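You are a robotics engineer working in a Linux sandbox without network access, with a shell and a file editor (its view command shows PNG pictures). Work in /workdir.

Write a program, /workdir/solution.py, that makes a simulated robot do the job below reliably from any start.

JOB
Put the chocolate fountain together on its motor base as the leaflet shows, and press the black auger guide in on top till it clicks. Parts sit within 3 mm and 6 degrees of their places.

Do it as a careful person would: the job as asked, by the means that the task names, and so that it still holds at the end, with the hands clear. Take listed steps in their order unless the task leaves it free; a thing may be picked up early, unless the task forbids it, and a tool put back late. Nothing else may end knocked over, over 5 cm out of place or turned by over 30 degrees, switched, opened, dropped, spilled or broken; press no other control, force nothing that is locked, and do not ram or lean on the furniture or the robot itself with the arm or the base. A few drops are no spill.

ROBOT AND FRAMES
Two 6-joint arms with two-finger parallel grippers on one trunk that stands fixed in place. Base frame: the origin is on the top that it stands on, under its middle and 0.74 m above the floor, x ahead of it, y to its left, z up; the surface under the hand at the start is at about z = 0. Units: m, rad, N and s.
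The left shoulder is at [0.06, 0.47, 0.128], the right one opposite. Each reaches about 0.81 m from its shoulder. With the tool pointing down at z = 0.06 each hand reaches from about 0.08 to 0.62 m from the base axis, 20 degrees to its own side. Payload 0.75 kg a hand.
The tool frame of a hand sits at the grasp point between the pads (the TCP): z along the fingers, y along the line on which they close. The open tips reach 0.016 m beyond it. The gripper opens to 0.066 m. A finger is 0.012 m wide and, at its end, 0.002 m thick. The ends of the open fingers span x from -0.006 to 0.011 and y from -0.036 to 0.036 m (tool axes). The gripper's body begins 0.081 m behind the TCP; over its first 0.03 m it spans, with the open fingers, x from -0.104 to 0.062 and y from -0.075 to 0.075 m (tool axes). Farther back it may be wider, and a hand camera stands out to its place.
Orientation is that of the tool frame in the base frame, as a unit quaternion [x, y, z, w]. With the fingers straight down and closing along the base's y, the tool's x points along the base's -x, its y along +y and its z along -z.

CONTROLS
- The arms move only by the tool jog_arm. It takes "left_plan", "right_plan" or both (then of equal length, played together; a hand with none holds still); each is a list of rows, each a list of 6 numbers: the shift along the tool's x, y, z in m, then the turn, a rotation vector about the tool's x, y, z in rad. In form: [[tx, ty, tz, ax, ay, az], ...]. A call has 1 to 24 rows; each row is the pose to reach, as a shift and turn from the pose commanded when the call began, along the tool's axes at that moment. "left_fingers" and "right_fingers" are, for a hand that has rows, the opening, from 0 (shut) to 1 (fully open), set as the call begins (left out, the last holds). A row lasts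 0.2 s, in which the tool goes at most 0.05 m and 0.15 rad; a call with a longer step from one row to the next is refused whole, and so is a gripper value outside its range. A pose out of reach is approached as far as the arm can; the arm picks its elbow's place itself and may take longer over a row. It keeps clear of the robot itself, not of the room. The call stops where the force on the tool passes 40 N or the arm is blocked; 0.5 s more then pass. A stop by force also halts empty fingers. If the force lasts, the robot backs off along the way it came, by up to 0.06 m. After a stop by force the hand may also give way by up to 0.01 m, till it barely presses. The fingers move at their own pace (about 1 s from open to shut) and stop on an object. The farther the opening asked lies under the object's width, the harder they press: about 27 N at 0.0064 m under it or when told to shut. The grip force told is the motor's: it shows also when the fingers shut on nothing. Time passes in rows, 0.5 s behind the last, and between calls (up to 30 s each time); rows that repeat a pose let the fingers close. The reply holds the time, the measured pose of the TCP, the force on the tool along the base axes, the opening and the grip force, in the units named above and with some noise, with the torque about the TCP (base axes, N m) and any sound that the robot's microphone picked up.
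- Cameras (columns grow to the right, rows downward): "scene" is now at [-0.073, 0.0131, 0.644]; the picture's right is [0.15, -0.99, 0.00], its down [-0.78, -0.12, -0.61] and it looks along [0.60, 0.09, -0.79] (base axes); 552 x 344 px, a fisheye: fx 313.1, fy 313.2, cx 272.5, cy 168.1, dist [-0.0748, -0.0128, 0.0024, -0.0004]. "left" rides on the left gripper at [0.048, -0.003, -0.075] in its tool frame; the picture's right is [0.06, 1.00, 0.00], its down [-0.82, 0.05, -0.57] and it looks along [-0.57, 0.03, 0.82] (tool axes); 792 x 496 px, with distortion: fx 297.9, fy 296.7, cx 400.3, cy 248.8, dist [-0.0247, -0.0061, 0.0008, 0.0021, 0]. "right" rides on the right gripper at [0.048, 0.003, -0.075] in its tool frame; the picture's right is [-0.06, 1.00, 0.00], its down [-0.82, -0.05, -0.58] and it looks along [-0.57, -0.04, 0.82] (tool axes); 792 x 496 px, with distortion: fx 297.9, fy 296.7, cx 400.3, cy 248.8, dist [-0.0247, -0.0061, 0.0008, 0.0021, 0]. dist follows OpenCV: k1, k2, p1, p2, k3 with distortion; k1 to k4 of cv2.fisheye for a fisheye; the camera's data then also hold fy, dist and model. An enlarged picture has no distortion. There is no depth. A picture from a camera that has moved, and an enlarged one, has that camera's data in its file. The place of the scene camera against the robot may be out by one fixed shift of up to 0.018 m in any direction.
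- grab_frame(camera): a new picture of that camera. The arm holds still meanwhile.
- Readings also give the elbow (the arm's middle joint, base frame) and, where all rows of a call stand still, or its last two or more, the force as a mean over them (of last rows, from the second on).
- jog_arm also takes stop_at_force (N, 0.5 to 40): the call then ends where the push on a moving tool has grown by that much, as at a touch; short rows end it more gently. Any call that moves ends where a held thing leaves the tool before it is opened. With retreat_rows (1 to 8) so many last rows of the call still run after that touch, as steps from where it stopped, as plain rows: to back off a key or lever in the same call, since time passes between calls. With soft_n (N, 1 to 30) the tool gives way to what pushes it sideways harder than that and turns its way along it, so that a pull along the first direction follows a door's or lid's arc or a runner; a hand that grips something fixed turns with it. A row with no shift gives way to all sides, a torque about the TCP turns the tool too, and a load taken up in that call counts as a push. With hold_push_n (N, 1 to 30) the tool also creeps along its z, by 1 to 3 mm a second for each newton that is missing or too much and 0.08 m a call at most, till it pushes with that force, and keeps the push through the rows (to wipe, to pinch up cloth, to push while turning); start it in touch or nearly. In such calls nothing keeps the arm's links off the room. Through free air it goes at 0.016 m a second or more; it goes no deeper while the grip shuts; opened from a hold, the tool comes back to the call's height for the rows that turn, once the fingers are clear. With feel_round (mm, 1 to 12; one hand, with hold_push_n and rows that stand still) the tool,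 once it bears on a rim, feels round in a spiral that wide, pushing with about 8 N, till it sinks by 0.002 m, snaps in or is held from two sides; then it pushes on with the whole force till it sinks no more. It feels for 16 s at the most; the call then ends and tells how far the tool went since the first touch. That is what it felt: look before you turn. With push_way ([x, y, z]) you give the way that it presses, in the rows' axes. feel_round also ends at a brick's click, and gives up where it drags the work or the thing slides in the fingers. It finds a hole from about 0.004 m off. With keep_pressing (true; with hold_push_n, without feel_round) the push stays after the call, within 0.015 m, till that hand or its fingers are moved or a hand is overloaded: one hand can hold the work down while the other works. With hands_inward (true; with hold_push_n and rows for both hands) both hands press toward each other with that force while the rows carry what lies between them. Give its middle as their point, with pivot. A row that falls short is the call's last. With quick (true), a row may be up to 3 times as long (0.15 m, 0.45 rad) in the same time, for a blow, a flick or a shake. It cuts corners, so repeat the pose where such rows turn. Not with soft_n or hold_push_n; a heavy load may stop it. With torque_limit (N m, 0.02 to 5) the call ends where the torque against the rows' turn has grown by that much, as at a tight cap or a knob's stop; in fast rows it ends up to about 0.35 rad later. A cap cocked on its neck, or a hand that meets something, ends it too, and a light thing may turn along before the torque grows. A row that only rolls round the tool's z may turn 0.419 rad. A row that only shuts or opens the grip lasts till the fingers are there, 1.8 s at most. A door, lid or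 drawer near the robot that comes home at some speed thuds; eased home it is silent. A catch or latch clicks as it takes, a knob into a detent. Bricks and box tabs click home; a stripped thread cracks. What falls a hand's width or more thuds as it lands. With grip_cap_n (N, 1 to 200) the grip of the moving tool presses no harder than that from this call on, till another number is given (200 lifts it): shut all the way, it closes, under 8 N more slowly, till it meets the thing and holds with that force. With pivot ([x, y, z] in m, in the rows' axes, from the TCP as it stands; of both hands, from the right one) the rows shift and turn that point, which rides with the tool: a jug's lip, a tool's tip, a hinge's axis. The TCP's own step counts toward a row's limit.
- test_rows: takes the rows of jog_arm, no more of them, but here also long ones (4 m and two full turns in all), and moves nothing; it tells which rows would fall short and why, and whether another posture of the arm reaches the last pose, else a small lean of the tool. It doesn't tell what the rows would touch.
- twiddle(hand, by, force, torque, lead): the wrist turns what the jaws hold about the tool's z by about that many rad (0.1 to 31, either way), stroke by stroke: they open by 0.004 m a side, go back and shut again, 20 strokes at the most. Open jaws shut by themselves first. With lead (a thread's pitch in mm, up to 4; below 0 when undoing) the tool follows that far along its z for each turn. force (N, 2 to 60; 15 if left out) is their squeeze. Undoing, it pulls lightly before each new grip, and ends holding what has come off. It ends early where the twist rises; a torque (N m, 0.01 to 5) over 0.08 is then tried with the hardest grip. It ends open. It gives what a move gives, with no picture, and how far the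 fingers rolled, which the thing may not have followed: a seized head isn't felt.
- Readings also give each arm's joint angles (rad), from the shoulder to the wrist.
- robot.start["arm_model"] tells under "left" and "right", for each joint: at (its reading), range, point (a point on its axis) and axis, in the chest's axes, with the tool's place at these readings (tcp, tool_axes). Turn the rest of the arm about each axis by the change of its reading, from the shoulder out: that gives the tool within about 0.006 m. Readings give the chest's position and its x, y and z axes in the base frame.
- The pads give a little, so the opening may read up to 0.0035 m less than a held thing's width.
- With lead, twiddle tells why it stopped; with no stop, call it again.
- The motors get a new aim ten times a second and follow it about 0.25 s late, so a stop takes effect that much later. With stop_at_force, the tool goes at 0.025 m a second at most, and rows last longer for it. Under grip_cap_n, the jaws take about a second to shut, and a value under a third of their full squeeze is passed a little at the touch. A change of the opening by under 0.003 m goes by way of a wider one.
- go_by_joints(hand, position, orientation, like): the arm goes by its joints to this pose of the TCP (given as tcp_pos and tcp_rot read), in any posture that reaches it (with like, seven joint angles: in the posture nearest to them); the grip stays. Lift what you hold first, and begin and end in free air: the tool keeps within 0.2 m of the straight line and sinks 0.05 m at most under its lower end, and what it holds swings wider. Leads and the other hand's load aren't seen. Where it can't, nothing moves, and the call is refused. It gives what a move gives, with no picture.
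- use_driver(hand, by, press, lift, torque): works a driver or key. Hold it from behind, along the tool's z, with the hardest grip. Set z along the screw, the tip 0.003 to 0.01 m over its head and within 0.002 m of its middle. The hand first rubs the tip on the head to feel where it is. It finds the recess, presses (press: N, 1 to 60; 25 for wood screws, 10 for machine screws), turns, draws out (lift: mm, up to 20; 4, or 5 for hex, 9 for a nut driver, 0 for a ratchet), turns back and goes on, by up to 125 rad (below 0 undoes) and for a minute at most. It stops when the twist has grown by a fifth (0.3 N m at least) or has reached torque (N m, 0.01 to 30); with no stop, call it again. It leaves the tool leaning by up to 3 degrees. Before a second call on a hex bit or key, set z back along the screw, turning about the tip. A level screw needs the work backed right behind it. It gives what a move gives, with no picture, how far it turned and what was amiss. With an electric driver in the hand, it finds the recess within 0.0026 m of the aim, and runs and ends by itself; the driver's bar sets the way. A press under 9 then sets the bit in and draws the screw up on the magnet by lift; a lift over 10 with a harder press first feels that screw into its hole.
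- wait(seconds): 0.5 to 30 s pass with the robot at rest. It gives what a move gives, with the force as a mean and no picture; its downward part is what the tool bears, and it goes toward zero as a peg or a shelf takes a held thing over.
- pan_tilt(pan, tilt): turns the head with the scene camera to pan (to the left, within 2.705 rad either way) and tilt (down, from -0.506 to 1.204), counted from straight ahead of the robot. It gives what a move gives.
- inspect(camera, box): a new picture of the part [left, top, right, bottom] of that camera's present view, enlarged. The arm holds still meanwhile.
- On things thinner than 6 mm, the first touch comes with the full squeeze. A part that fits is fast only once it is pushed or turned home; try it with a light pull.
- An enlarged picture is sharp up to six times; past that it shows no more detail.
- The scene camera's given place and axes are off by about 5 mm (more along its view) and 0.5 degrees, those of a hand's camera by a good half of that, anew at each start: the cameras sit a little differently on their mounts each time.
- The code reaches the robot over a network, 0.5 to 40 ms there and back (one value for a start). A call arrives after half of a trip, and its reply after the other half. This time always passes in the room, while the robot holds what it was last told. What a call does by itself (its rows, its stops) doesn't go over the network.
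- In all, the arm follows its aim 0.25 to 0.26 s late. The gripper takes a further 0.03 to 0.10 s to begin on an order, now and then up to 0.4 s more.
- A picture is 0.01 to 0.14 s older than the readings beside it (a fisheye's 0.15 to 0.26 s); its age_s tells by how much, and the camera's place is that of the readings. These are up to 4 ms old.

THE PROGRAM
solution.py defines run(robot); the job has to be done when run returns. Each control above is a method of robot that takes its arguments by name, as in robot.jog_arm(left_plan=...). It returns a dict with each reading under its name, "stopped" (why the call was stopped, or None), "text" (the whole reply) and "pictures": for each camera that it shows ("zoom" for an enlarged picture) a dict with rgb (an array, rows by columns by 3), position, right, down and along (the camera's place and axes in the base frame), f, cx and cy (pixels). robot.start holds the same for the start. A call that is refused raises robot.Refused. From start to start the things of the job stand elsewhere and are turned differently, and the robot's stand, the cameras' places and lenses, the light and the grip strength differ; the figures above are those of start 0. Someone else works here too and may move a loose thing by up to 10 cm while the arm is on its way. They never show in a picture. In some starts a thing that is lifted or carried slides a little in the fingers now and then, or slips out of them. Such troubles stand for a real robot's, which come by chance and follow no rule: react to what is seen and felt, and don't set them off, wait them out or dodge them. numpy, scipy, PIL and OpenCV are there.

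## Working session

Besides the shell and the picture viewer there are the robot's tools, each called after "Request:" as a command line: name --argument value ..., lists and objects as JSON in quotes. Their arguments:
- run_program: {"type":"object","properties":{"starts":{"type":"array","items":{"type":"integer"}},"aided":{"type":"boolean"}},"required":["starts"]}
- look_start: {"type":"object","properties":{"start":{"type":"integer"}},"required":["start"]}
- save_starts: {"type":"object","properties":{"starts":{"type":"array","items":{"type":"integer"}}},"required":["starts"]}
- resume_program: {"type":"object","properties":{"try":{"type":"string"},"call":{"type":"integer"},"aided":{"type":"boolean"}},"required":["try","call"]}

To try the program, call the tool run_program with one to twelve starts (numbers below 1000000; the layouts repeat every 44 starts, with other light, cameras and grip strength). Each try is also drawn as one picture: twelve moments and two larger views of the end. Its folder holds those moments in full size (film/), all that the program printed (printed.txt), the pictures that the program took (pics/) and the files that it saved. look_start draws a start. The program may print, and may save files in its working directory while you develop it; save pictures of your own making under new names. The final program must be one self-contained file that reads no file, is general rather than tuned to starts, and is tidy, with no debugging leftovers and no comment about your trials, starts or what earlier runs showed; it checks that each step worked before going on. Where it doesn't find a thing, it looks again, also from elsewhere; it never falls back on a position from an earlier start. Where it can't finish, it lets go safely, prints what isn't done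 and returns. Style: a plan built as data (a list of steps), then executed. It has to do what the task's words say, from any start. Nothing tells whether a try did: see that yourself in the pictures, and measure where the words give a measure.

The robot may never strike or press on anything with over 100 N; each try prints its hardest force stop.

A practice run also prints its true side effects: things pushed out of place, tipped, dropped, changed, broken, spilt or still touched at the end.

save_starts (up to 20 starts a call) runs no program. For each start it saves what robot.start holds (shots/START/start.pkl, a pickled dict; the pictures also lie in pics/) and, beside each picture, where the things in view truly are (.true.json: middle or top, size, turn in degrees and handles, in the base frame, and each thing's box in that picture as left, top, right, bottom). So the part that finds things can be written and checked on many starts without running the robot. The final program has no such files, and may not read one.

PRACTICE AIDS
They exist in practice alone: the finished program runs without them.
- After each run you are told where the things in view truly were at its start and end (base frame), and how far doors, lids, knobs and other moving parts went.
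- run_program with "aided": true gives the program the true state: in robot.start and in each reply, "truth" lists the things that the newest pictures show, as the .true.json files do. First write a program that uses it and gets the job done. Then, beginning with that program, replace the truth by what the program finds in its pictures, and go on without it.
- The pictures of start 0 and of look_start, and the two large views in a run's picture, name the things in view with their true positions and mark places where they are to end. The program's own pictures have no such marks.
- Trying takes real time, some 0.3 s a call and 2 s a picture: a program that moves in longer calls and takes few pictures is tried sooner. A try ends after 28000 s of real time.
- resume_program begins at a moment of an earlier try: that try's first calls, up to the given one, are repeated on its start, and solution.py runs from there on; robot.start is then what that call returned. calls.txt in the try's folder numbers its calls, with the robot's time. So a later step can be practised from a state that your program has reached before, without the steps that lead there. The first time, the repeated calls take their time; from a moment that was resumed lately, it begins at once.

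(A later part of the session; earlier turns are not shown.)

View /tmp/m.png

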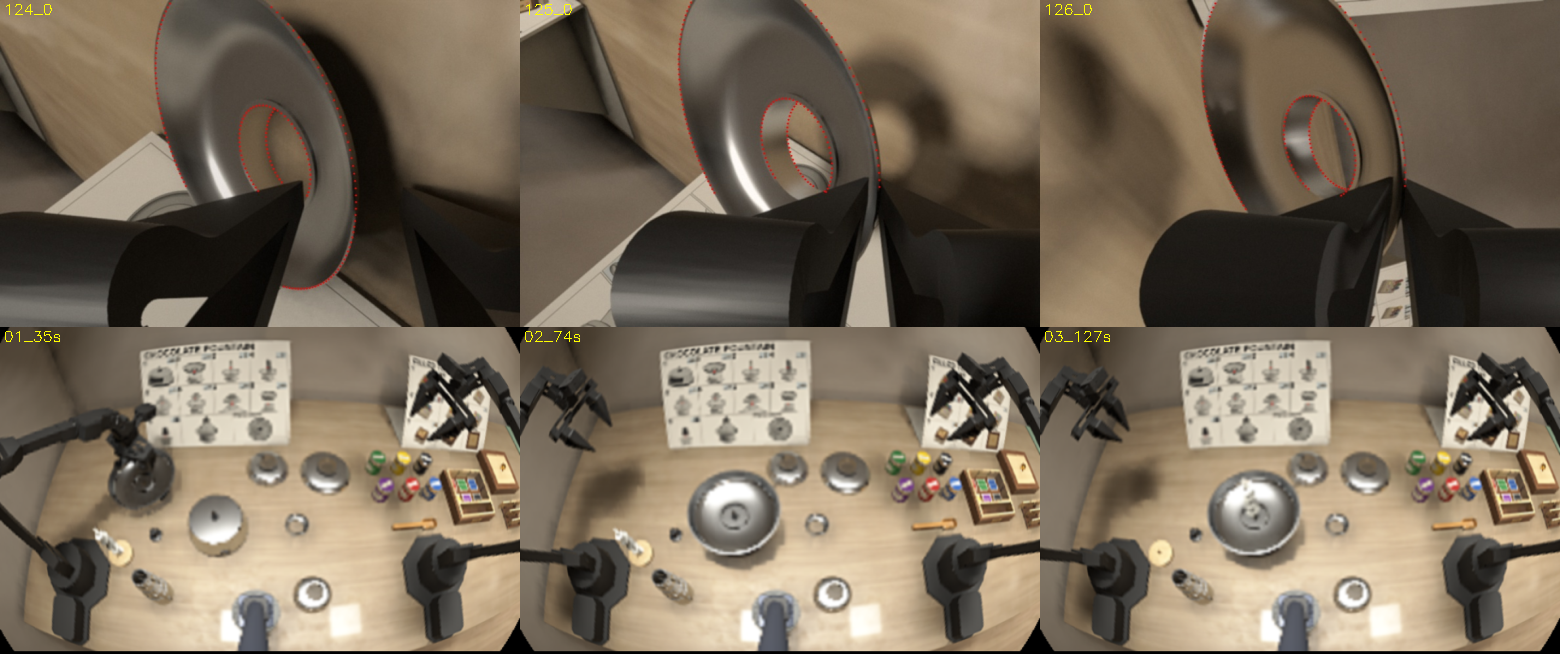

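```bash
cd /workdir; cat build.sh; wc -l dev/{head,vis,shapes,link,arm,room,cell,plan,job}.py; cat dev/head.py; cat dev/shapes.py
```

```text
#!/bin/bash
# ./build.sh final | ./build.sh ['RESUME="..."; STOP="..."']
cd /workdir/dev; cat head.py vis.py shapes.py link.py arm.py room.py cell.py plan.py job.py > ../solution.py
if [ "$1" != final ]; then echo -e "\nRESUME = STOP = None; KEEP = True; MOST = 9\n$1" >> ../solution.py; cat hook.py >> ../solution.py; [ -n "$2" ] && cat $2 >> ../solution.py; fi; python3 -m py_compile ../solution.py
   41 dev/head.py
  461 dev/vis.py
   48 dev/shapes.py
   86 dev/link.py
  219 dev/arm.py
  114 dev/room.py
  267 dev/cell.py
  164 dev/plan.py
  423 dev/job.py
 1823 total
"""Puts the chocolate fountain together on its motor base and clicks the auger guide in.

PLAN lists the steps in the leaflet's order. Each part is found by fitting its outline to the edges in the cameras'
pictures, gripped under the eye of the hand's camera, lined up over the tower with all three cameras and lowered with a
light push. With the hands clear it is then checked in its seat. A step that goes wrong is begun anew, with empty hands
and a new look at the table.
"""

import contextlib
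import itertools
import re
from collections import namedtuple

import cv2
import numpy as np
from scipy.spatial import ConvexHull
from scipy.spatial.transform import Rotation

# ---------------------------------------------------------------- the plan

BASE = "motor base"
STAND = "auger stand"

# host, seat: the part from which this one's place is reckoned, and its height above that.
# entry: how far above its seat it is lined up before it goes on.
# grip, top: the height at which it is held, and that at which this hold ends.
# lean, most_lean: how far the hand should and may lean with it.
# click: whether it is pressed in till it clicks. pinch: whether it is held by its rim instead, to be turned over.
Step = namedtuple("Step", "part host seat entry grip top lean most_lean click pinch", defaults=[False, False])
PLAN = [
    Step("basin", BASE, 0.0620, 0.034, 0.0120, 0.0176, 0.2, 0.45),
    Step("auger", BASE, 0.0740, 0.022, 0.1345, 0.1440, 0.7, 1.15),
    Step("column", "basin", 0.0042, 0.134, 0.1220, 0.1335, 0.3, 1.15),
    Step("large tier", "column", 0.0409, 0.056, 0.0275, 0.0330, 0.2, 0.85),
    Step("medium tier", "column", 0.0669, 0.053, 0.0275, 0.0330, 0.2, 0.85),
    Step("small tier", "column", 0.0929, 0.042, 0.0275, 0.0330, 0.2, 0.85),
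    Step("crown", "column", 0.1340, 0.018, 0.0155, 0.0210, 0.2, 0.85),
    Step("auger guide", "column", 0.1404, 0.014, 0.0220, 0.0320, 0.1, 0.60, click=True),
]




# ---------------------------------------------------------------- the parts


def tier_shape(rim, bore):
    """A dome with a collar on top."""
    collar = bore + 3.1
    dome = [(collar + (rim - collar) * s, z) for s, z in ((1, 0.5), (0.85, 7), (0.62, 14), (0.35, 18.5), (0, 20))]
    return Shape([(rim, 0)] + dome + [(collar, 33), (bore, 33), (bore, 16.7), (rim - 2, 0), (rim, 0)],
                 [(bore, 33), (collar, 33), (bore, 16.7), (collar, 20), (rim, 0.1)],
                 falls=[np.pi], rights=[0.8, 0.95, 1.1], brim=(*dome[1], np.arctan2(rim - dome[1][0], 7)))


def column_shape(radii, ledges, bore):
    """A tube that narrows at each of its ledges."""
    heights = [0] + ledges
    section = [(r, z) for r, low, high in zip(radii, heights, ledges) for z in (low, high)]
    return Shape([(bore, 0)] + section + [(bore, ledges[-1]), (bore, 0)], section + [(bore, ledges[-1])],
                 [(r, low + 1, r, high - 1) for r, low, high in zip(radii, heights, ledges)], falls=[1.63],
                 rights=[0.0])


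SHAPES = {
    BASE: Shape([(0, 0), (73, 0), (73, 10.5), (60.1, 61.8), (7.6, 62), (7.6, 73), (6.6, 74), (4, 74), (4, 92), (0, 92)],
                [(73, 0), (72.8, 10.5), (60.1, 61.8), (7.6, 62), (6.6, 74), (3.3, 92)],
                [(72.5, 11.5, 60.3, 61), (7.6, 62, 7.6, 72.5), (4, 74.5, 4, 91)]),
    "basin": Shape([(8.35, 0), (60, 0), (90.4, 15.4), (99, 39), (101, 40), (101, 42), (96.5, 42), (87, 18), (60, 5),
                    (31.3, 4.8), (31.3, 17.6), (29.3, 17.6), (29.3, 4.2), (8.35, 4.2), (8.35, 0)],
                   [(101, 42), (101, 40), (96.5, 42), (90.4, 15.4), (31.3, 17.6), (29.3, 17.6), (31.3, 4.8),
                    (8.35, 4.2), (8.35, 1.8)]),
    "auger": Screw([(0, 0), (7.5, 0), (7.5, 24), (5, 28), (5, 128), (3, 128), (3, 140), (2, 142), (0, 142)],
                   [(7.5, 0), (5, 128), (3, 128), (2, 142)], [(7.5, 0, 7.5, 24), (5, 29, 5, 128), (3, 128, 3, 140)],
                   (14.25, 6, 122, 29, 2.5)),
    STAND: Shape([(0, 0), (35, 0), (35, 11), (34, 12), (0, 12)], [(35, 0), (34.8, 10.7)], [(35, 1, 35, 10)]),
    "column": column_shape([28, 25.4, 22.8, 20.1, 17.1], [57.6, 83.6, 109.6, 133.5, 148], 15),
    "large tier": tier_shape(72, 25.65),
    "medium tier": tier_shape(58, 23.1),
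    "small tier": tier_shape(45, 20.5),
    "crown": Shape([(17.9, 0), (22, 0), (22, 5), (28.5, 11.4), (29, 21), (27.4, 21), (26.6, 13.8), (17.9, 9),
                    (17.9, 0)],
                   [(29, 21), (27.4, 21), (28.5, 11.4), (26.6, 13.8), (17.9, 9), (17.9, 0), (22, 0), (22, 5)],
                   [(28.5, 12, 29, 21), (22, 0, 22, 5)], falls=[np.pi], rights=[1.15, 1.3]),
    "auger guide": Shape([(0, 0), (14.1, 0), (14.1, 7.6), (17, 7.6), (17, 10.6), (8.7, 12.5), (8.7, 32), (7, 34),
                          (0, 34)],
                         [(14.1, 0), (17, 7.6), (17, 10.6), (8.7, 12.5), (8.35, 32.4)],
                         [(8.7, 14, 8.7, 32), (14.1, 1, 14.1, 7.6)], falls=[1.94, np.pi], rights=[0.3, 0.55]),
}
```

```bash
cd /workdir; cat dev/job.py
```

```text
# ---------------------------------------------------------------- the job

Region = namedtuple("Region", "radius height")
TABLE_MIDDLE = (0.27, 0.0, 0.05)
POSTS = [(0.25, 0.0), (0.33, 0.18), (0.1, 0.24)]
PUSH = 7
TRIES = 7


class Job:
    """Carries out the steps. While a part is in a hand, move is the move under way, with the grip as last seen."""

    def __init__(self, robot):
        self.robot = robot
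        self.cell = Cell(robot)
        self.planner = Planner(self.cell)
        self.move = self.origin = None

    @property
    def clicked(self):
        return any(arm.clicked for arm in self.cell.arms.values())

    # -- moving about

    def travel(self, arm, goal):
        cell, move = self.cell, self.move
        unknown = [] if "column" in cell.poses and "auger" in cell.poses else [(0.25, 0.0, 0.45, 0.16)]
        room = cell.room(arm, [move.step.part] if move else [], unknown)
        load = (move.grip, SHAPES[move.step.part]) if move and move.arm is arm else None
        path = room.route(arm.linkage, arm.joints, goal, arm.gap, load)
        if path is None:
            raise Trouble(f"there is no clear way for the {arm.side} arm")
        cell.fixes[arm.side] = np.eye(4)
        arm.go(path)

    def stand_by(self, arm, point=None, post=POSTS[0]):
        """Raise the hand to a post, so far ahead of its shoulder and inward, to look at a point or else the tower."""
        if point is None:
            point = along(self.cell.poses[BASE], 0.16) if BASE in self.cell.poses else TABLE_MIDDLE
        wrist = arm.linkage.shoulder + (post[0], -np.sign(arm.linkage.shoulder[1]) * post[1], 0.32)
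        way = point - wrist
        lean = np.clip(np.arctan2(np.hypot(*way[:2]) - 0.03, -way[2] - 0.135) - 0.55, 0.2, 0.85)
        R = tool_axes(np.arctan2(way[1], way[0]), lean)
        goal = arm.linkage.solve(pose(wrist + R[:, 2] * arm.linkage.hand, R))
        if abs(goal - arm.joints).max() > 0.12:
            self.travel(arm, np.clip(goal, *arm.linkage.limits))
        if arm.gap < OPEN_GAP - 0.003:
            arm.set_gap(OPEN_GAP)

    def withdraw(self):
        for arm in sorted(self.cell.arms.values(), key=lambda arm: arm.tool[2, 3]):
            self.stand_by(arm)

    def rise(self, arm):
        """Lift the empty hand clear of what stands around it."""
        tips = arm.tool @ pose(PADS)
        lift = max(self.cell.top_near([(*tips[:2, 3], 0.05)]), 0.02) + 0.045 - tips[2, 3]
        if lift > 0:
            way = self.planner.way_down(tips[:3, 3], 0.02, 0.03, lift)
            arm.go(arm.path_through(pose(PADS), [pose(shift) @ tips for shift in way[::-1]]), 0.35)

    # -- finding parts

    def search(self, names, falls):
        """Search for parts with the scene camera, then with each hand's camera from one post after another."""
        cell = self.cell
        for post, side in [(None, "scene"), *itertools.product(POSTS, cell.arms)]:
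            if all(name in cell.poses for name in names):
                return
            if post is None:
                cell.search(names, side, falls)
                continue
            with contextlib.suppress(Trouble):
                self.stand_by(cell.arms[side], TABLE_MIDDLE, post)
                if BASE in cell.poses:
                    cell.train_on_tower(cell.arms[side], BASE)
                cell.search(names, side, falls)
            self.stand_by(cell.arms[side])

    def see_on_tower(self, step, watcher, starts):
        """The best fit of the part near any of these poses on the tower, with the hands clear."""
        cell, shape, goal = self.cell, SHAPES[step.part], self.planner.goal(step)
        cell.settle()
        rise = max(T[2, 3] for T in starts) - goal[2, 3]
        region = Region(max(shape.radius, 0.035), shape.height + rise + 0.04)
        views = [cell.look(camera, region, raised(goal, -0.03), 0.01) for camera in ("scene", watcher.side)]
        for view in views:
            cell.anchor(view, step.host)
        return seek(views, shape, starts, (0.007,) * 3, FREE, cell.bodies([step.part]))

    def locate(self, step):
        """Find the step's part anew, and all other loose parts that are no longer where they were."""
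        cell, name, shape = self.cell, step.part, SHAPES[step.part]
        last = cell.poses.pop(name, None)
        cell.follow_tower(step.host)
        before, goal = dict(cell.poses), self.planner.goal(step)
        loose = [other for other in SHAPES if other not in cell.tower]
        for other in set(loose) & set(before):
            if cell.confirm(other, "scene", before[other], 0.008) is False:
                del cell.poses[other]
        if last is not None and shape.span(last)[0] < 0.02:
            cell.confirm(name, "scene", last, 0.012)
        elif last is None or np.linalg.norm(last[:2, 3] - goal[:2, 3]) < 0.06:
            watcher = min(cell.arms.values(), key=lambda arm: np.linalg.norm(arm.tool[:2, 3] - goal[:2, 3]))
            cell.train_on_tower(watcher, step.host)
            starts = [start for height in np.arange(0, step.entry + 0.006, 0.012)
                      for T in spun(raised(goal, height), shape) for start in tilted(T, shape, 0.12)]
            fit = self.see_on_tower(step, watcher, starts)
            if fit.score > SEEN:
                cell.poses[name] = fit.pose
        self.search(loose, falls=True)
        cell.poses = {**before, **cell.poses}
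        if name not in cell.poses:
            raise Trouble(f"the {name} isn't to be seen")

    # -- taking a part

    def look_before_grip(self, arm, step, half):
        """See the part from the hand that is to take it, which learns its errors from that. Gives the hold's frame."""
        cell, name, shape, T = self.cell, step.part, SHAPES[step.part], self.cell.poses[step.part]
        cell.settle()
        view = cell.look(arm.side, shape, T, half + 0.005)
        starts = tilted(T, shape, 0.05) if half > 0.01 else [T]
        fit = seek([view], shape, starts, (half,) * 3, FREE, cell.bodies([name]))
        if fit.score < (SEEN if half > 0.01 else FAINT):
            raise Trouble(f"the {name} isn't where it was")
        local, on_table = inverse(arm.tool) @ fit.pose, tilt_of(T) < 0.1 and T[2, 3] < 0.02
        arm.correct(local, T, (0.005, 0.005, 0.0007, 0.004, 0.004) if on_table else (0.006, 0.006, 0.005, 0.05, 0.05))
        cell.poses[name] = arm.tool @ local
        return cell.poses[name] @ pose(UP * step.grip)

    def approach(self, move):
        """Bring the open fingers round the part."""
        arm, step, pads = move.arm, move.step, move.grip @ pose(UP * move.step.grip)
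        self.travel(arm, move.start)
        arm.gauge()
        hold = self.look_before_grip(arm, step, 0.028)
        if opening(step) < OPEN_GAP:
            arm.set_gap(opening(step))
        if move.way[1:]:
            arm.go(arm.path_through(pads, [pose(shift) @ hold for shift in move.way[1:]]), 0.35)
        aside = pose(unit(arm.tool[:3, 0] * (-1, -1, 0)) * 0.022 * (step.part == "basin"))
        arm.bring(pads, aside @ raised(hold, self.planner.hover(step, self.cell.poses[step.part])), 0.004)
        hold = self.look_before_grip(arm, step, 0.008)
        arm.go(arm.path_through(pads, [aside @ raised(hold, 0.002), hold]), 0.25)
        for attempt in range(4):
            hold = self.look_before_grip(arm, step, 0.007)
            miss = way_to(arm.tool @ pads, hold)[:3]
            if np.linalg.norm(miss[:2]) < 0.0025 and -0.0015 < miss[2] < 0.0025:
                return
            if attempt < 3:
                arm.land(pads, hold)
        if np.linalg.norm(miss) > 0.004:
            raise Trouble(f"the fingers don't get round the {step.part}")

    def pick(self, move):
        """Take the part and lift it clear."""
        arm, step = move.arm, move.step
        self.approach(move)
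        origin = self.cell.poses[step.part]
        grip = inverse(arm.tool) @ origin
        arm.shut(step.pinch)
        if not arm.holds:
            raise Trouble(f"the fingers missed the {step.part}")
        self.move, self.origin = move._replace(grip=grip), origin
        arm.go(arm.path_through(grip, [pose(shift) @ origin for shift in move.way[::-1]]), 0.35)
        self.check_grip()
        if apply(inverse(self.move.grip), PADS)[2] > step.top + 0.001:
            raise Trouble(f"the {step.part} has slid too far in the fingers")

    def note_grip(self, T):
        """The held part has been seen at T."""
        self.cell.poses[self.move.step.part] = T
        self.move = self.move._replace(grip=inverse(self.move.arm.tool) @ T)

    def held_pose(self):
        """Where the held part should be, once the arm is at rest."""
        self.cell.settle()
        self.note_grip(self.move.arm.tool @ self.move.grip)
        if not self.move.arm.holds:
            raise Trouble(f"the {self.move.step.part} has slipped out")
        return self.cell.poses[self.move.step.part]

    def check_grip(self):
        """See from the hand's own camera how the part sits in the fingers."""
        T, cell, arm, step = self.held_pose(), self.cell, self.move.arm, self.move.step
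        shape, others = SHAPES[step.part], cell.bodies([step.part])
        fit = seek([cell.look(arm.side, shape, T, 0.015)], shape, tilted(T, shape, 0.05), (0.008,) * 3, FREE, others)
        if fit.score < PLAIN:
            turns = about(0 if step.pinch else 1, np.linspace(-1.6, 1.6, 41))
            swings = pose(np.tile(PADS, (len(turns), 1)), turns) @ pose(-PADS)
            view = cell.look(arm.side, shape, T, 0.02 + step.grip)
            swung = seek([view], shape, list(arm.tool @ swings @ self.move.grip), (0.012,) * 3, FREE, others)
            fit = max(fit, swung, key=lambda fit: fit.score)
        if fit.score < FAINT:
            raise Trouble(f"the {step.part} doesn't show in the hand")
        self.note_grip(fit.pose)

    def redirect(self, places):
        """Plan the rest of the move anew, to one of these places."""
        take = self.move._replace(start=self.move.arm.joints)
        move = self.planner.best_clear([move for place in places for move in self.planner.endings([take], place)])
        if move is None:
            raise Trouble(f"the {take.step.part} can't be brought to its place as it is held")
        self.move = move._replace(start=self.move.start)

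    def carry(self):
        """Bring the held part above the move's place and in line with it, also if it swings in the fingers."""
        arm, axis = self.move.arm, self.move.place[:3, 2]
        for _ in range(3):
            if (arm.linkage.tool(self.move.end) @ self.move.grip)[:3, 2] @ axis < 0.97:
                self.redirect([self.move.place])
            self.travel(arm, self.move.end)
            arm.gauge()
            self.check_grip()
            if (arm.tool @ self.move.grip)[:3, 2] @ axis > 0.96:
                return
        raise Trouble(f"the {self.move.step.part} keeps swinging in the fingers")

    # -- putting a part on

    def sight(self, half):
        """See the held part against the tower with all three cameras. Gives the step from its seat to it."""
        T, cell, arm, step = self.held_pose(), self.cell, self.move.arm, self.move.step
        shape, goal = SHAPES[step.part], self.planner.goal(step)
        below = np.clip(T[2, 3] - goal[2, 3], 0, 0.06) + 0.03
        region = Region(max(shape.radius, 0.035), shape.height + below)
        views = [cell.look(camera, region, raised(T, -below), half + 0.005)
                 for camera in ("scene", cell.other(arm).side, arm.side)]
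        shown = [cell.anchor(view, step.host, span) for view, span in zip(views, (0, 0, half))]
        if not any(shown):
            raise Trouble("the tower isn't where it was")
        views, others = views if shown[2] else views[:2], cell.bodies([step.part])
        rough = seek(views, shape, tilted(T, shape, 0.04) if half > 0.01 else [T], (half,) * 3, FREE, others)
        fit = blend(views, shape, rough.pose, T, (half,) * 3 + (0.1, 0.1, 0.4), others)
        if fit.score < FAINT:
            self.check_grip()
        else:
            noise = np.sqrt(np.diag(fit.spread))[:5] + (0.0005, 0.0005, 0.0005, 0.005, 0.005)
            arm.correct(self.move.grip, fit.pose, noise)
            self.note_grip(fit.pose)
        return way_to(goal, cell.poses[step.part])

    def line_up(self, height):
        """Bring the held part right above its seat, at this height."""
        for _ in range(3):
            self.move.arm.bring(self.move.grip, self.planner.goal(self.move.step, height), 0.001)
            off = self.sight(0.005)
            if np.linalg.norm(off[:2]) < 0.0012 and abs(off[2] - height) < 0.003 and np.linalg.norm(off[3:]) < 0.02:
                return

    def seat(self):
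        """Lower the part onto its seat with a light push. Where it catches, line it up anew and feel round."""
        arm, step, goal = self.move.arm, self.move.step, self.planner.goal(self.move.step)
        self.sight(0.018)
        arm.bring(self.move.grip, raised(goal, self.planner.clear_height(step.part, goal) - 0.012), 0.003)
        height, caught = step.entry, 0
        while caught < 6:
            self.line_up(height)
            arm.press(PUSH - 3 * (step.click and not caught), 3.6, **(dict(feel_round=3) if caught % 2 else {}))
            reached = self.sight(0.007)[2]
            if reached < 0.003 + 0.002 * step.click:
                return
            caught += height - reached < 0.04
            height = min(reached + 0.005, step.entry)
        raise Trouble(f"the {step.part} doesn't go on")

    def let_go(self):
        arm, step = self.move.arm, self.move.step
        arm.set_gap(min(opening(step), arm.gap + 0.02))
        self.move = None
        if step.pinch:
            arm.go(arm.path_through(np.eye(4), [arm.tool @ pose(UP * -0.045)]), 0.2)
        self.rise(arm)

    def set_down(self, place):
        """Lower the held part onto a place on the table and let go."""
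        arm, name = self.move.arm, self.move.step.part
        way = self.planner.way_down(place[:3, 3], SHAPES[name].radius, 0.035, 0.06)
        for shift in way[1:] + [UP * LOW]:
            arm.bring(self.move.grip, pose(shift) @ place, 0.002)
        if not self.move.step.pinch:
            arm.press(3, 2.6)
        T = arm.tool @ self.move.grip
        rights = tilt_of(place) < max(SHAPES[name].rights, default=0.0) + 0.1
        self.cell.poses[name] = upright(T, place[2, 3] * standing(T)) if rights else T
        self.let_go()

    def seated(self, step):
        """Whether the part was last seen in its place, having clicked if it is to."""
        miss = way_to(self.cell.poses[step.part], self.planner.goal(step))
        in_place = np.linalg.norm(miss[:3]) < 0.0028 and np.linalg.norm(miss[3:]) < 0.08
        return in_place and (self.clicked or not step.click)

    # -- the steps

    def prepare(self, _attempt):
        """Draw the arms back and find the parts."""
        cell = self.cell
        for arm in cell.arms.values():
            arm.aim_at(arm.q - (0, 0.015, 0.01, 0, 0, 0))
            self.stand_by(arm, TABLE_MIDDLE)
        cell.turn_head()
        for arm in cell.arms.values():
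            cell.calibrate_hand(arm)
        self.search(list(SHAPES), falls=False)
        if BASE not in cell.poses:
            raise Trouble(f"the {BASE} isn't to be seen")

    def fetch(self, step):
        """Get the part into a hand that can put it on, with the other hand's camera trained on the tower."""
        for _ in range(4):
            move = self.planner.direct(step)
            if move:
                self.cell.train_on_tower(self.cell.other(move.arm), step.host)
                self.pick(move)
                return
            move = self.planner.detour(step)
            if move is None:
                break
            self.pick(move)
            self.carry()
            self.set_down(self.move.place)
            self.withdraw()
            self.locate(step)
        raise Trouble(f"the {step.part} is out of reach")

    def fit_part(self, step):
        """Put the part on, and see that it sits in its place with the hands clear."""
        cell = self.cell
        self.withdraw()
        cell.follow_tower(step.host)
        self.fetch(step)
        arm = self.move.arm
        self.carry()
        self.seat()
        if step.click:
            arm.press_to_click(np.arange(10, 37, 3))
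            if not self.clicked:
                raise Trouble(f"the {step.part} doesn't click")
        self.let_go()
        self.withdraw()
        fit = self.see_on_tower(step, cell.other(arm), [cell.poses[step.part]])
        cell.poses[step.part] = fit.pose
        if fit.score < FAINT or not self.seated(step):
            raise Trouble(f"the {step.part} doesn't sit in its place")

    def put_back(self):
        """Take the held part back to where it was, or else to a free place on the table."""
        T, arm, step = self.held_pose(), self.move.arm, self.move.step
        if step.click and self.clicked:
            self.let_go()
            return
        lift = self.planner.clear_height(step.part, T, 0.0)
        arm.go(arm.path_through(self.move.grip, [raised(T, lift)]), 0.35)
        back = SHAPES[step.part].span(self.origin)[0] < 0.02
        if not back:
            self.redirect(self.planner.free_places(step))
        self.travel(arm, self.move.start if back else self.move.end)
        self.set_down(self.origin if back else self.move.place)

    def clear_hands(self):
        """Empty both hands and draw them back."""
        self.cell.settle()
        if self.move and not self.move.arm.holds:
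            self.move = None
        for arm in self.cell.arms.values():
            if not (self.move and self.move.arm is arm):
                if 0.003 < arm.gap < OPEN_GAP - 0.003:
                    arm.set_gap(arm.gap + 0.02)
                self.rise(arm)
                self.stand_by(arm)
        if self.move:
            self.put_back()
        self.withdraw()

    def put_on(self, step, attempt):
        """One try at a step. Each further try begins with empty hands and a new look at everything."""
        cell = self.cell
        if not attempt:
            for arm in cell.arms.values():
                arm.clicked = False
        if attempt or step.part not in cell.poses:
            self.clear_hands()
            self.locate(step)
        if not self.seated(step):
            if step.click and self.clicked:
                raise Trouble(f"the {step.part} has clicked, but doesn't show in its place")
            self.fit_part(step)
        cell.poses[step.part] = aligner(cell.poses[step.part], self.planner.goal(step)) @ cell.poses[step.part]
        cell.tower.append(step.part)

    def give_up(self, attempt):
        """Leave off with empty hands. A part that can't be taken back is lowered onto what is below it."""
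        if attempt > 1 and self.move and self.move.arm.holds:
            for _ in range(4):
                self.move.arm.press(3, 4.6)
            self.let_go()
        self.clear_hands()

    def persist(self, action, *arguments):
        """Try an action till it goes through. Tells whether it did."""
        for attempt in range(TRIES):
            try:
                action(*arguments, attempt)
                return True
            except (Trouble, ValueError, self.robot.Refused) as trouble:
                print(f"Trouble: {trouble}.")
        return False


def run(robot):
    job, steps = Job(robot), list(PLAN)
    if job.persist(job.prepare):
        while steps and job.persist(job.put_on, steps[0]):
            steps.pop(0)
    if steps:
        job.persist(job.give_up)
        print(f"Not done: {', '.join(step.part for step in steps)}.")
    else:
        print("Done: all parts sit in their places, and the auger guide has clicked.")
```

```bash
cd /workdir; cat dev/plan.py
```

```text
# ---------------------------------------------------------------- choosing moves

# The height from which a part is eased onto the table. A pinched one is let go there, to keep the hand off the table.
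LOW = 0.02

# grip: the part's frame in the tool's frame. way: the shifts above the part by way of which it is reached and lifted.
# start, end: the joint angles above the part and above the place where it goes.
Move = namedtuple("Move", "cost step arm grip way start end place")


def opening(step):
    """How far the fingers open to pass the part down to where they hold it."""
    if step.pinch:
        return 0.036
    return min(2 * max(r for r, z in SHAPES[step.part].hull if z > step.grip - 0.006) + 0.026, OPEN_GAP)


def lean_of(grip):
    """How far the tool leans against the axis of the part that it holds."""
    return np.arctan2(-grip[0, 2], -grip[2, 2])


def grasps(step, T, linkage):
    """Tool poses for gripping the part at T. Those in one row differ only by a turn about the part's axis."""
    pads = np.maximum(along(T, step.grip), (-np.inf, -np.inf, 0.011))
    if step.pinch:
        radius, height, slant = SHAPES[step.part].brim
        walls = T[:3, :3] @ about(2, HEADINGS)
        pads = T[:3, 3] + walls @ (radius - 1, 0, height - 1) / 1000
        R = walls @ about(1, -slant) @ about(2, np.array([[-np.pi / 2], [np.pi / 2]]))
    elif lying(T):
        headings = np.arctan2(T[1, 2], T[0, 2]) + np.array([0, np.pi])
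        R = turn(ROLLS[:, None] * T[:3, 2]) @ tool_axes(headings, LEANS[:, None]).reshape(-1, 1, 3, 3)
    else:
        tilt = turn(turn_between(UP, T[:3, 2] * np.sign(T[2, 2])))
        R = tilt @ tool_axes(linkage.bearing(pads) + HEADINGS, LEANS[:, None])
    return pose(pads - R @ PADS, R)


class Planner:
    """Chooses the arm, the grip and the postures for moving a part."""

    def __init__(self, cell):
        self.cell = cell

    def goal(self, step, height=0.0):
        """The part's pose so far above its seat."""
        return raised(self.cell.poses[step.host], step.seat + height)

    def clear_height(self, name, T, least=0.06):
        """How far above T a part has to be to clear all that stands near."""
        top = self.cell.top_near(np.array(SHAPES[name].cover(T)) + (0, 0, 0.035, 0), [name])
        return max(top - SHAPES[name].span(T)[0] + 0.03, least)

    def way_down(self, point, radius, low, lift):
        """The shifts, from the highest on, that lead down to a thing, round the basin's rim if it lies below that."""
        away = (point - self.cell.poses[BASE][:3, 3]) * (1, 1, 0)
        overlap = SHAPES["basin"].radius + radius + 0.018 - np.linalg.norm(away)
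        if "basin" not in self.cell.tower or overlap < 0 or point[2] > 0.05:
            return [UP * lift]
        return [unit(away) * overlap + UP * lift, unit(away) * overlap + UP * (low + 0.015), UP * low]

    def hover(self, step, T):
        """How far above their hold the fingers clear the part at T."""
        return SHAPES[step.part].span(T)[1] - along(T, step.grip)[2] + 0.014

    def takes(self, step, T):
        """The ways in which either arm can grip the part at T, as moves without an end."""
        shape, hover, found = SHAPES[step.part], self.hover(step, T), []
        step = step._replace(pinch=bool(shape.brim) and T[2, 2] < 0)
        lift = max(self.clear_height(step.part, T), hover + 0.036, (step.grip + 0.02) * lying(T))
        inmost = min(shape.cover(T), key=lambda cover: np.linalg.norm(cover[:2] - self.cell.poses[BASE][:2, 3]))
        way = self.way_down(np.r_[inmost[:2], shape.span(T)[0]], shape.radius, max(hover, 0.035), lift)
        for arm in self.cell.arms.values():
            tools = grasps(step, T, arm.linkage)
            costs, joints = self.cell.room(arm, [step.part]).postures(arm.linkage, tools, way, opening(step))
            for row, best in enumerate(costs.argmin(1)):
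                grip = inverse(tools[row, best]) @ T
                lean = lean_of(grip)
                awkward = (lean - step.lean) ** 2 + 2 * min(lean, 0) ** 2 if standing(T) else lean ** 2 / 3
                if np.isfinite(costs[row, best]) and (abs(lean) < step.most_lean or not standing(T)):
                    found.append(Move(costs[row, best] + awkward, step, arm, grip, way, joints[row, best], None, None))
        return found

    def ending(self, take, places):
        """The take as a move to the best of these poses, all on one spot. A list of that move, or an empty one."""
        cell, step, arm, shape = self.cell, take.step, take.arm, SHAPES[take.step.part]
        joint = apply(places[0], np.vstack([circle(8) * shape.radius + UP * z for z in (0, step.grip / 2)]))
        sights = [(joint, cell.camera(name)[:3, 3]) for name in ("scene", cell.other(arm).side)]
        way = [UP * self.clear_height(step.part, places[0])]
        tools = raised(places, LOW * step.pinch) @ inverse(take.grip)
        costs, joints = cell.room(arm, [step.part]).postures(arm.linkage, tools, way, opening(step), sights)
        move = take._replace(cost=take.cost + costs.min(), end=joints[costs.argmin()], place=places[costs.argmin()])
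        return [move] if np.isfinite(move.cost) else []

    def endings(self, takes, place):
        """The moves that bring the part to a place, with any spin about its axis."""
        places = place @ pose(np.zeros((len(HEADINGS), 3)), about(2, HEADINGS))
        return [move for take in takes for move in self.ending(take, places)]

    def seatings(self, step, T):
        """The moves that take the part from T to its seat. Only a part that can't be stood up goes there lying."""
        if not standing(T) and SHAPES[step.part].rights:
            return []
        return self.endings([take for take in self.takes(step, T) if abs(lean_of(take.grip)) < 1.6], self.goal(step))

    def rightings(self, step, T, spot):
        """The moves that take a fallen part from T to a spot on the table, where it ends up more nearly standing."""
        shape, found = SHAPES[step.part], []
        tilts = [tilt for tilt in (*shape.rights, *shape.falls) if tilt < tilt_of(T) - 0.4]
        for take, tilt in itertools.product(self.takes(step, T) if tilts else [], tilts):
            turns = about(2, HEADINGS) @ about(1, tilt) @ about(2, -np.arctan2(take.grip[2, 1], take.grip[2, 0]))
            found += self.ending(take._replace(cost=take.cost + 2 * tilt), spot @ shape.resting(turns))
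        return found

    def is_clear(self, move):
        """Whether there are clear routes to the move's start and on to its end."""
        arm, name = move.arm, move.step.part
        room, load = self.cell.room(arm, [name]), (move.grip, SHAPES[name])
        return bool(self.cell.room(arm).route(arm.linkage, arm.joints, move.start)
                    and room.route(arm.linkage, move.start, move.end, opening(move.step), load))

    def best_clear(self, moves):
        return next(filter(self.is_clear, sorted(moves, key=lambda move: move.cost)[:6]), None)

    def direct(self, step):
        """The best move that takes the part to its seat, or None."""
        return self.best_clear(self.seatings(step, self.cell.poses[step.part]))

    def free_places(self, step, radius=0.0):
        """Places on the table with room for the part, and for this radius, the roomiest first."""
        spots = grid(0.2, 0.4, 0, 0.04) + (0.25, 0, 0)
        tower = (*self.cell.poses[BASE][:2, 3], SHAPES["basin"].radius + 0.03, 0.1)
        room = self.cell.room(self.cell.arms["left"], [step.part], [tower]).gaps(spots)
        needed = max(SHAPES[step.part].radius, radius) + 0.015
        return [pose(spots[k]) for k in np.argsort(-room)[:12] if room[k] > needed]

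    def shifting(self, step, T):
        """A move that leaves the part as it is, but at a place from which it can be taken better; or None."""
        shape, takes = SHAPES[step.part], []
        for grip in shape.height * np.array([0.5, 0.7, 0.3, 0.85, 0.15]) if lying(T) else [step.grip]:
            takes += [take._replace(cost=take.cost + 20 * abs(grip - shape.height / 2))
                      for take in self.takes(step._replace(grip=grip), T)]
        rest = min(shape.falls, key=lambda tilt: abs(tilt - tilt_of(T))) if shape.falls and not standing(T) else 0.0
        flat = turn(unit(np.cross(UP, T[:3, 2])) * (rest - tilt_of(T))) @ T[:3, :3]
        turns = about(2, HEADINGS[::2] if lying(T) else HEADINGS) @ flat
        for spot in self.free_places(step, shape.height / 2 * lying(T)) if takes else []:
            places = spot @ shape.resting(turns)
            works = [bool(self.seatings(step, place) or self.rightings(step, place, spot))
                     for place in (places if lying(T) else places[:1])]
            if any(works):
                usable = places[works] if lying(T) else places
                move = self.best_clear([move for take in takes for move in self.ending(take, usable)])
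                if move:
                    return move
        return None

    def detour(self, step):
        """A move on the table that stands the part up, or else shifts it; or None."""
        T = self.cell.poses[step.part]
        rightings = [move for spot in self.free_places(step)[:6] for move in self.rightings(step, T, spot)]
        return self.best_clear(rightings) or self.shifting(step, T)
```

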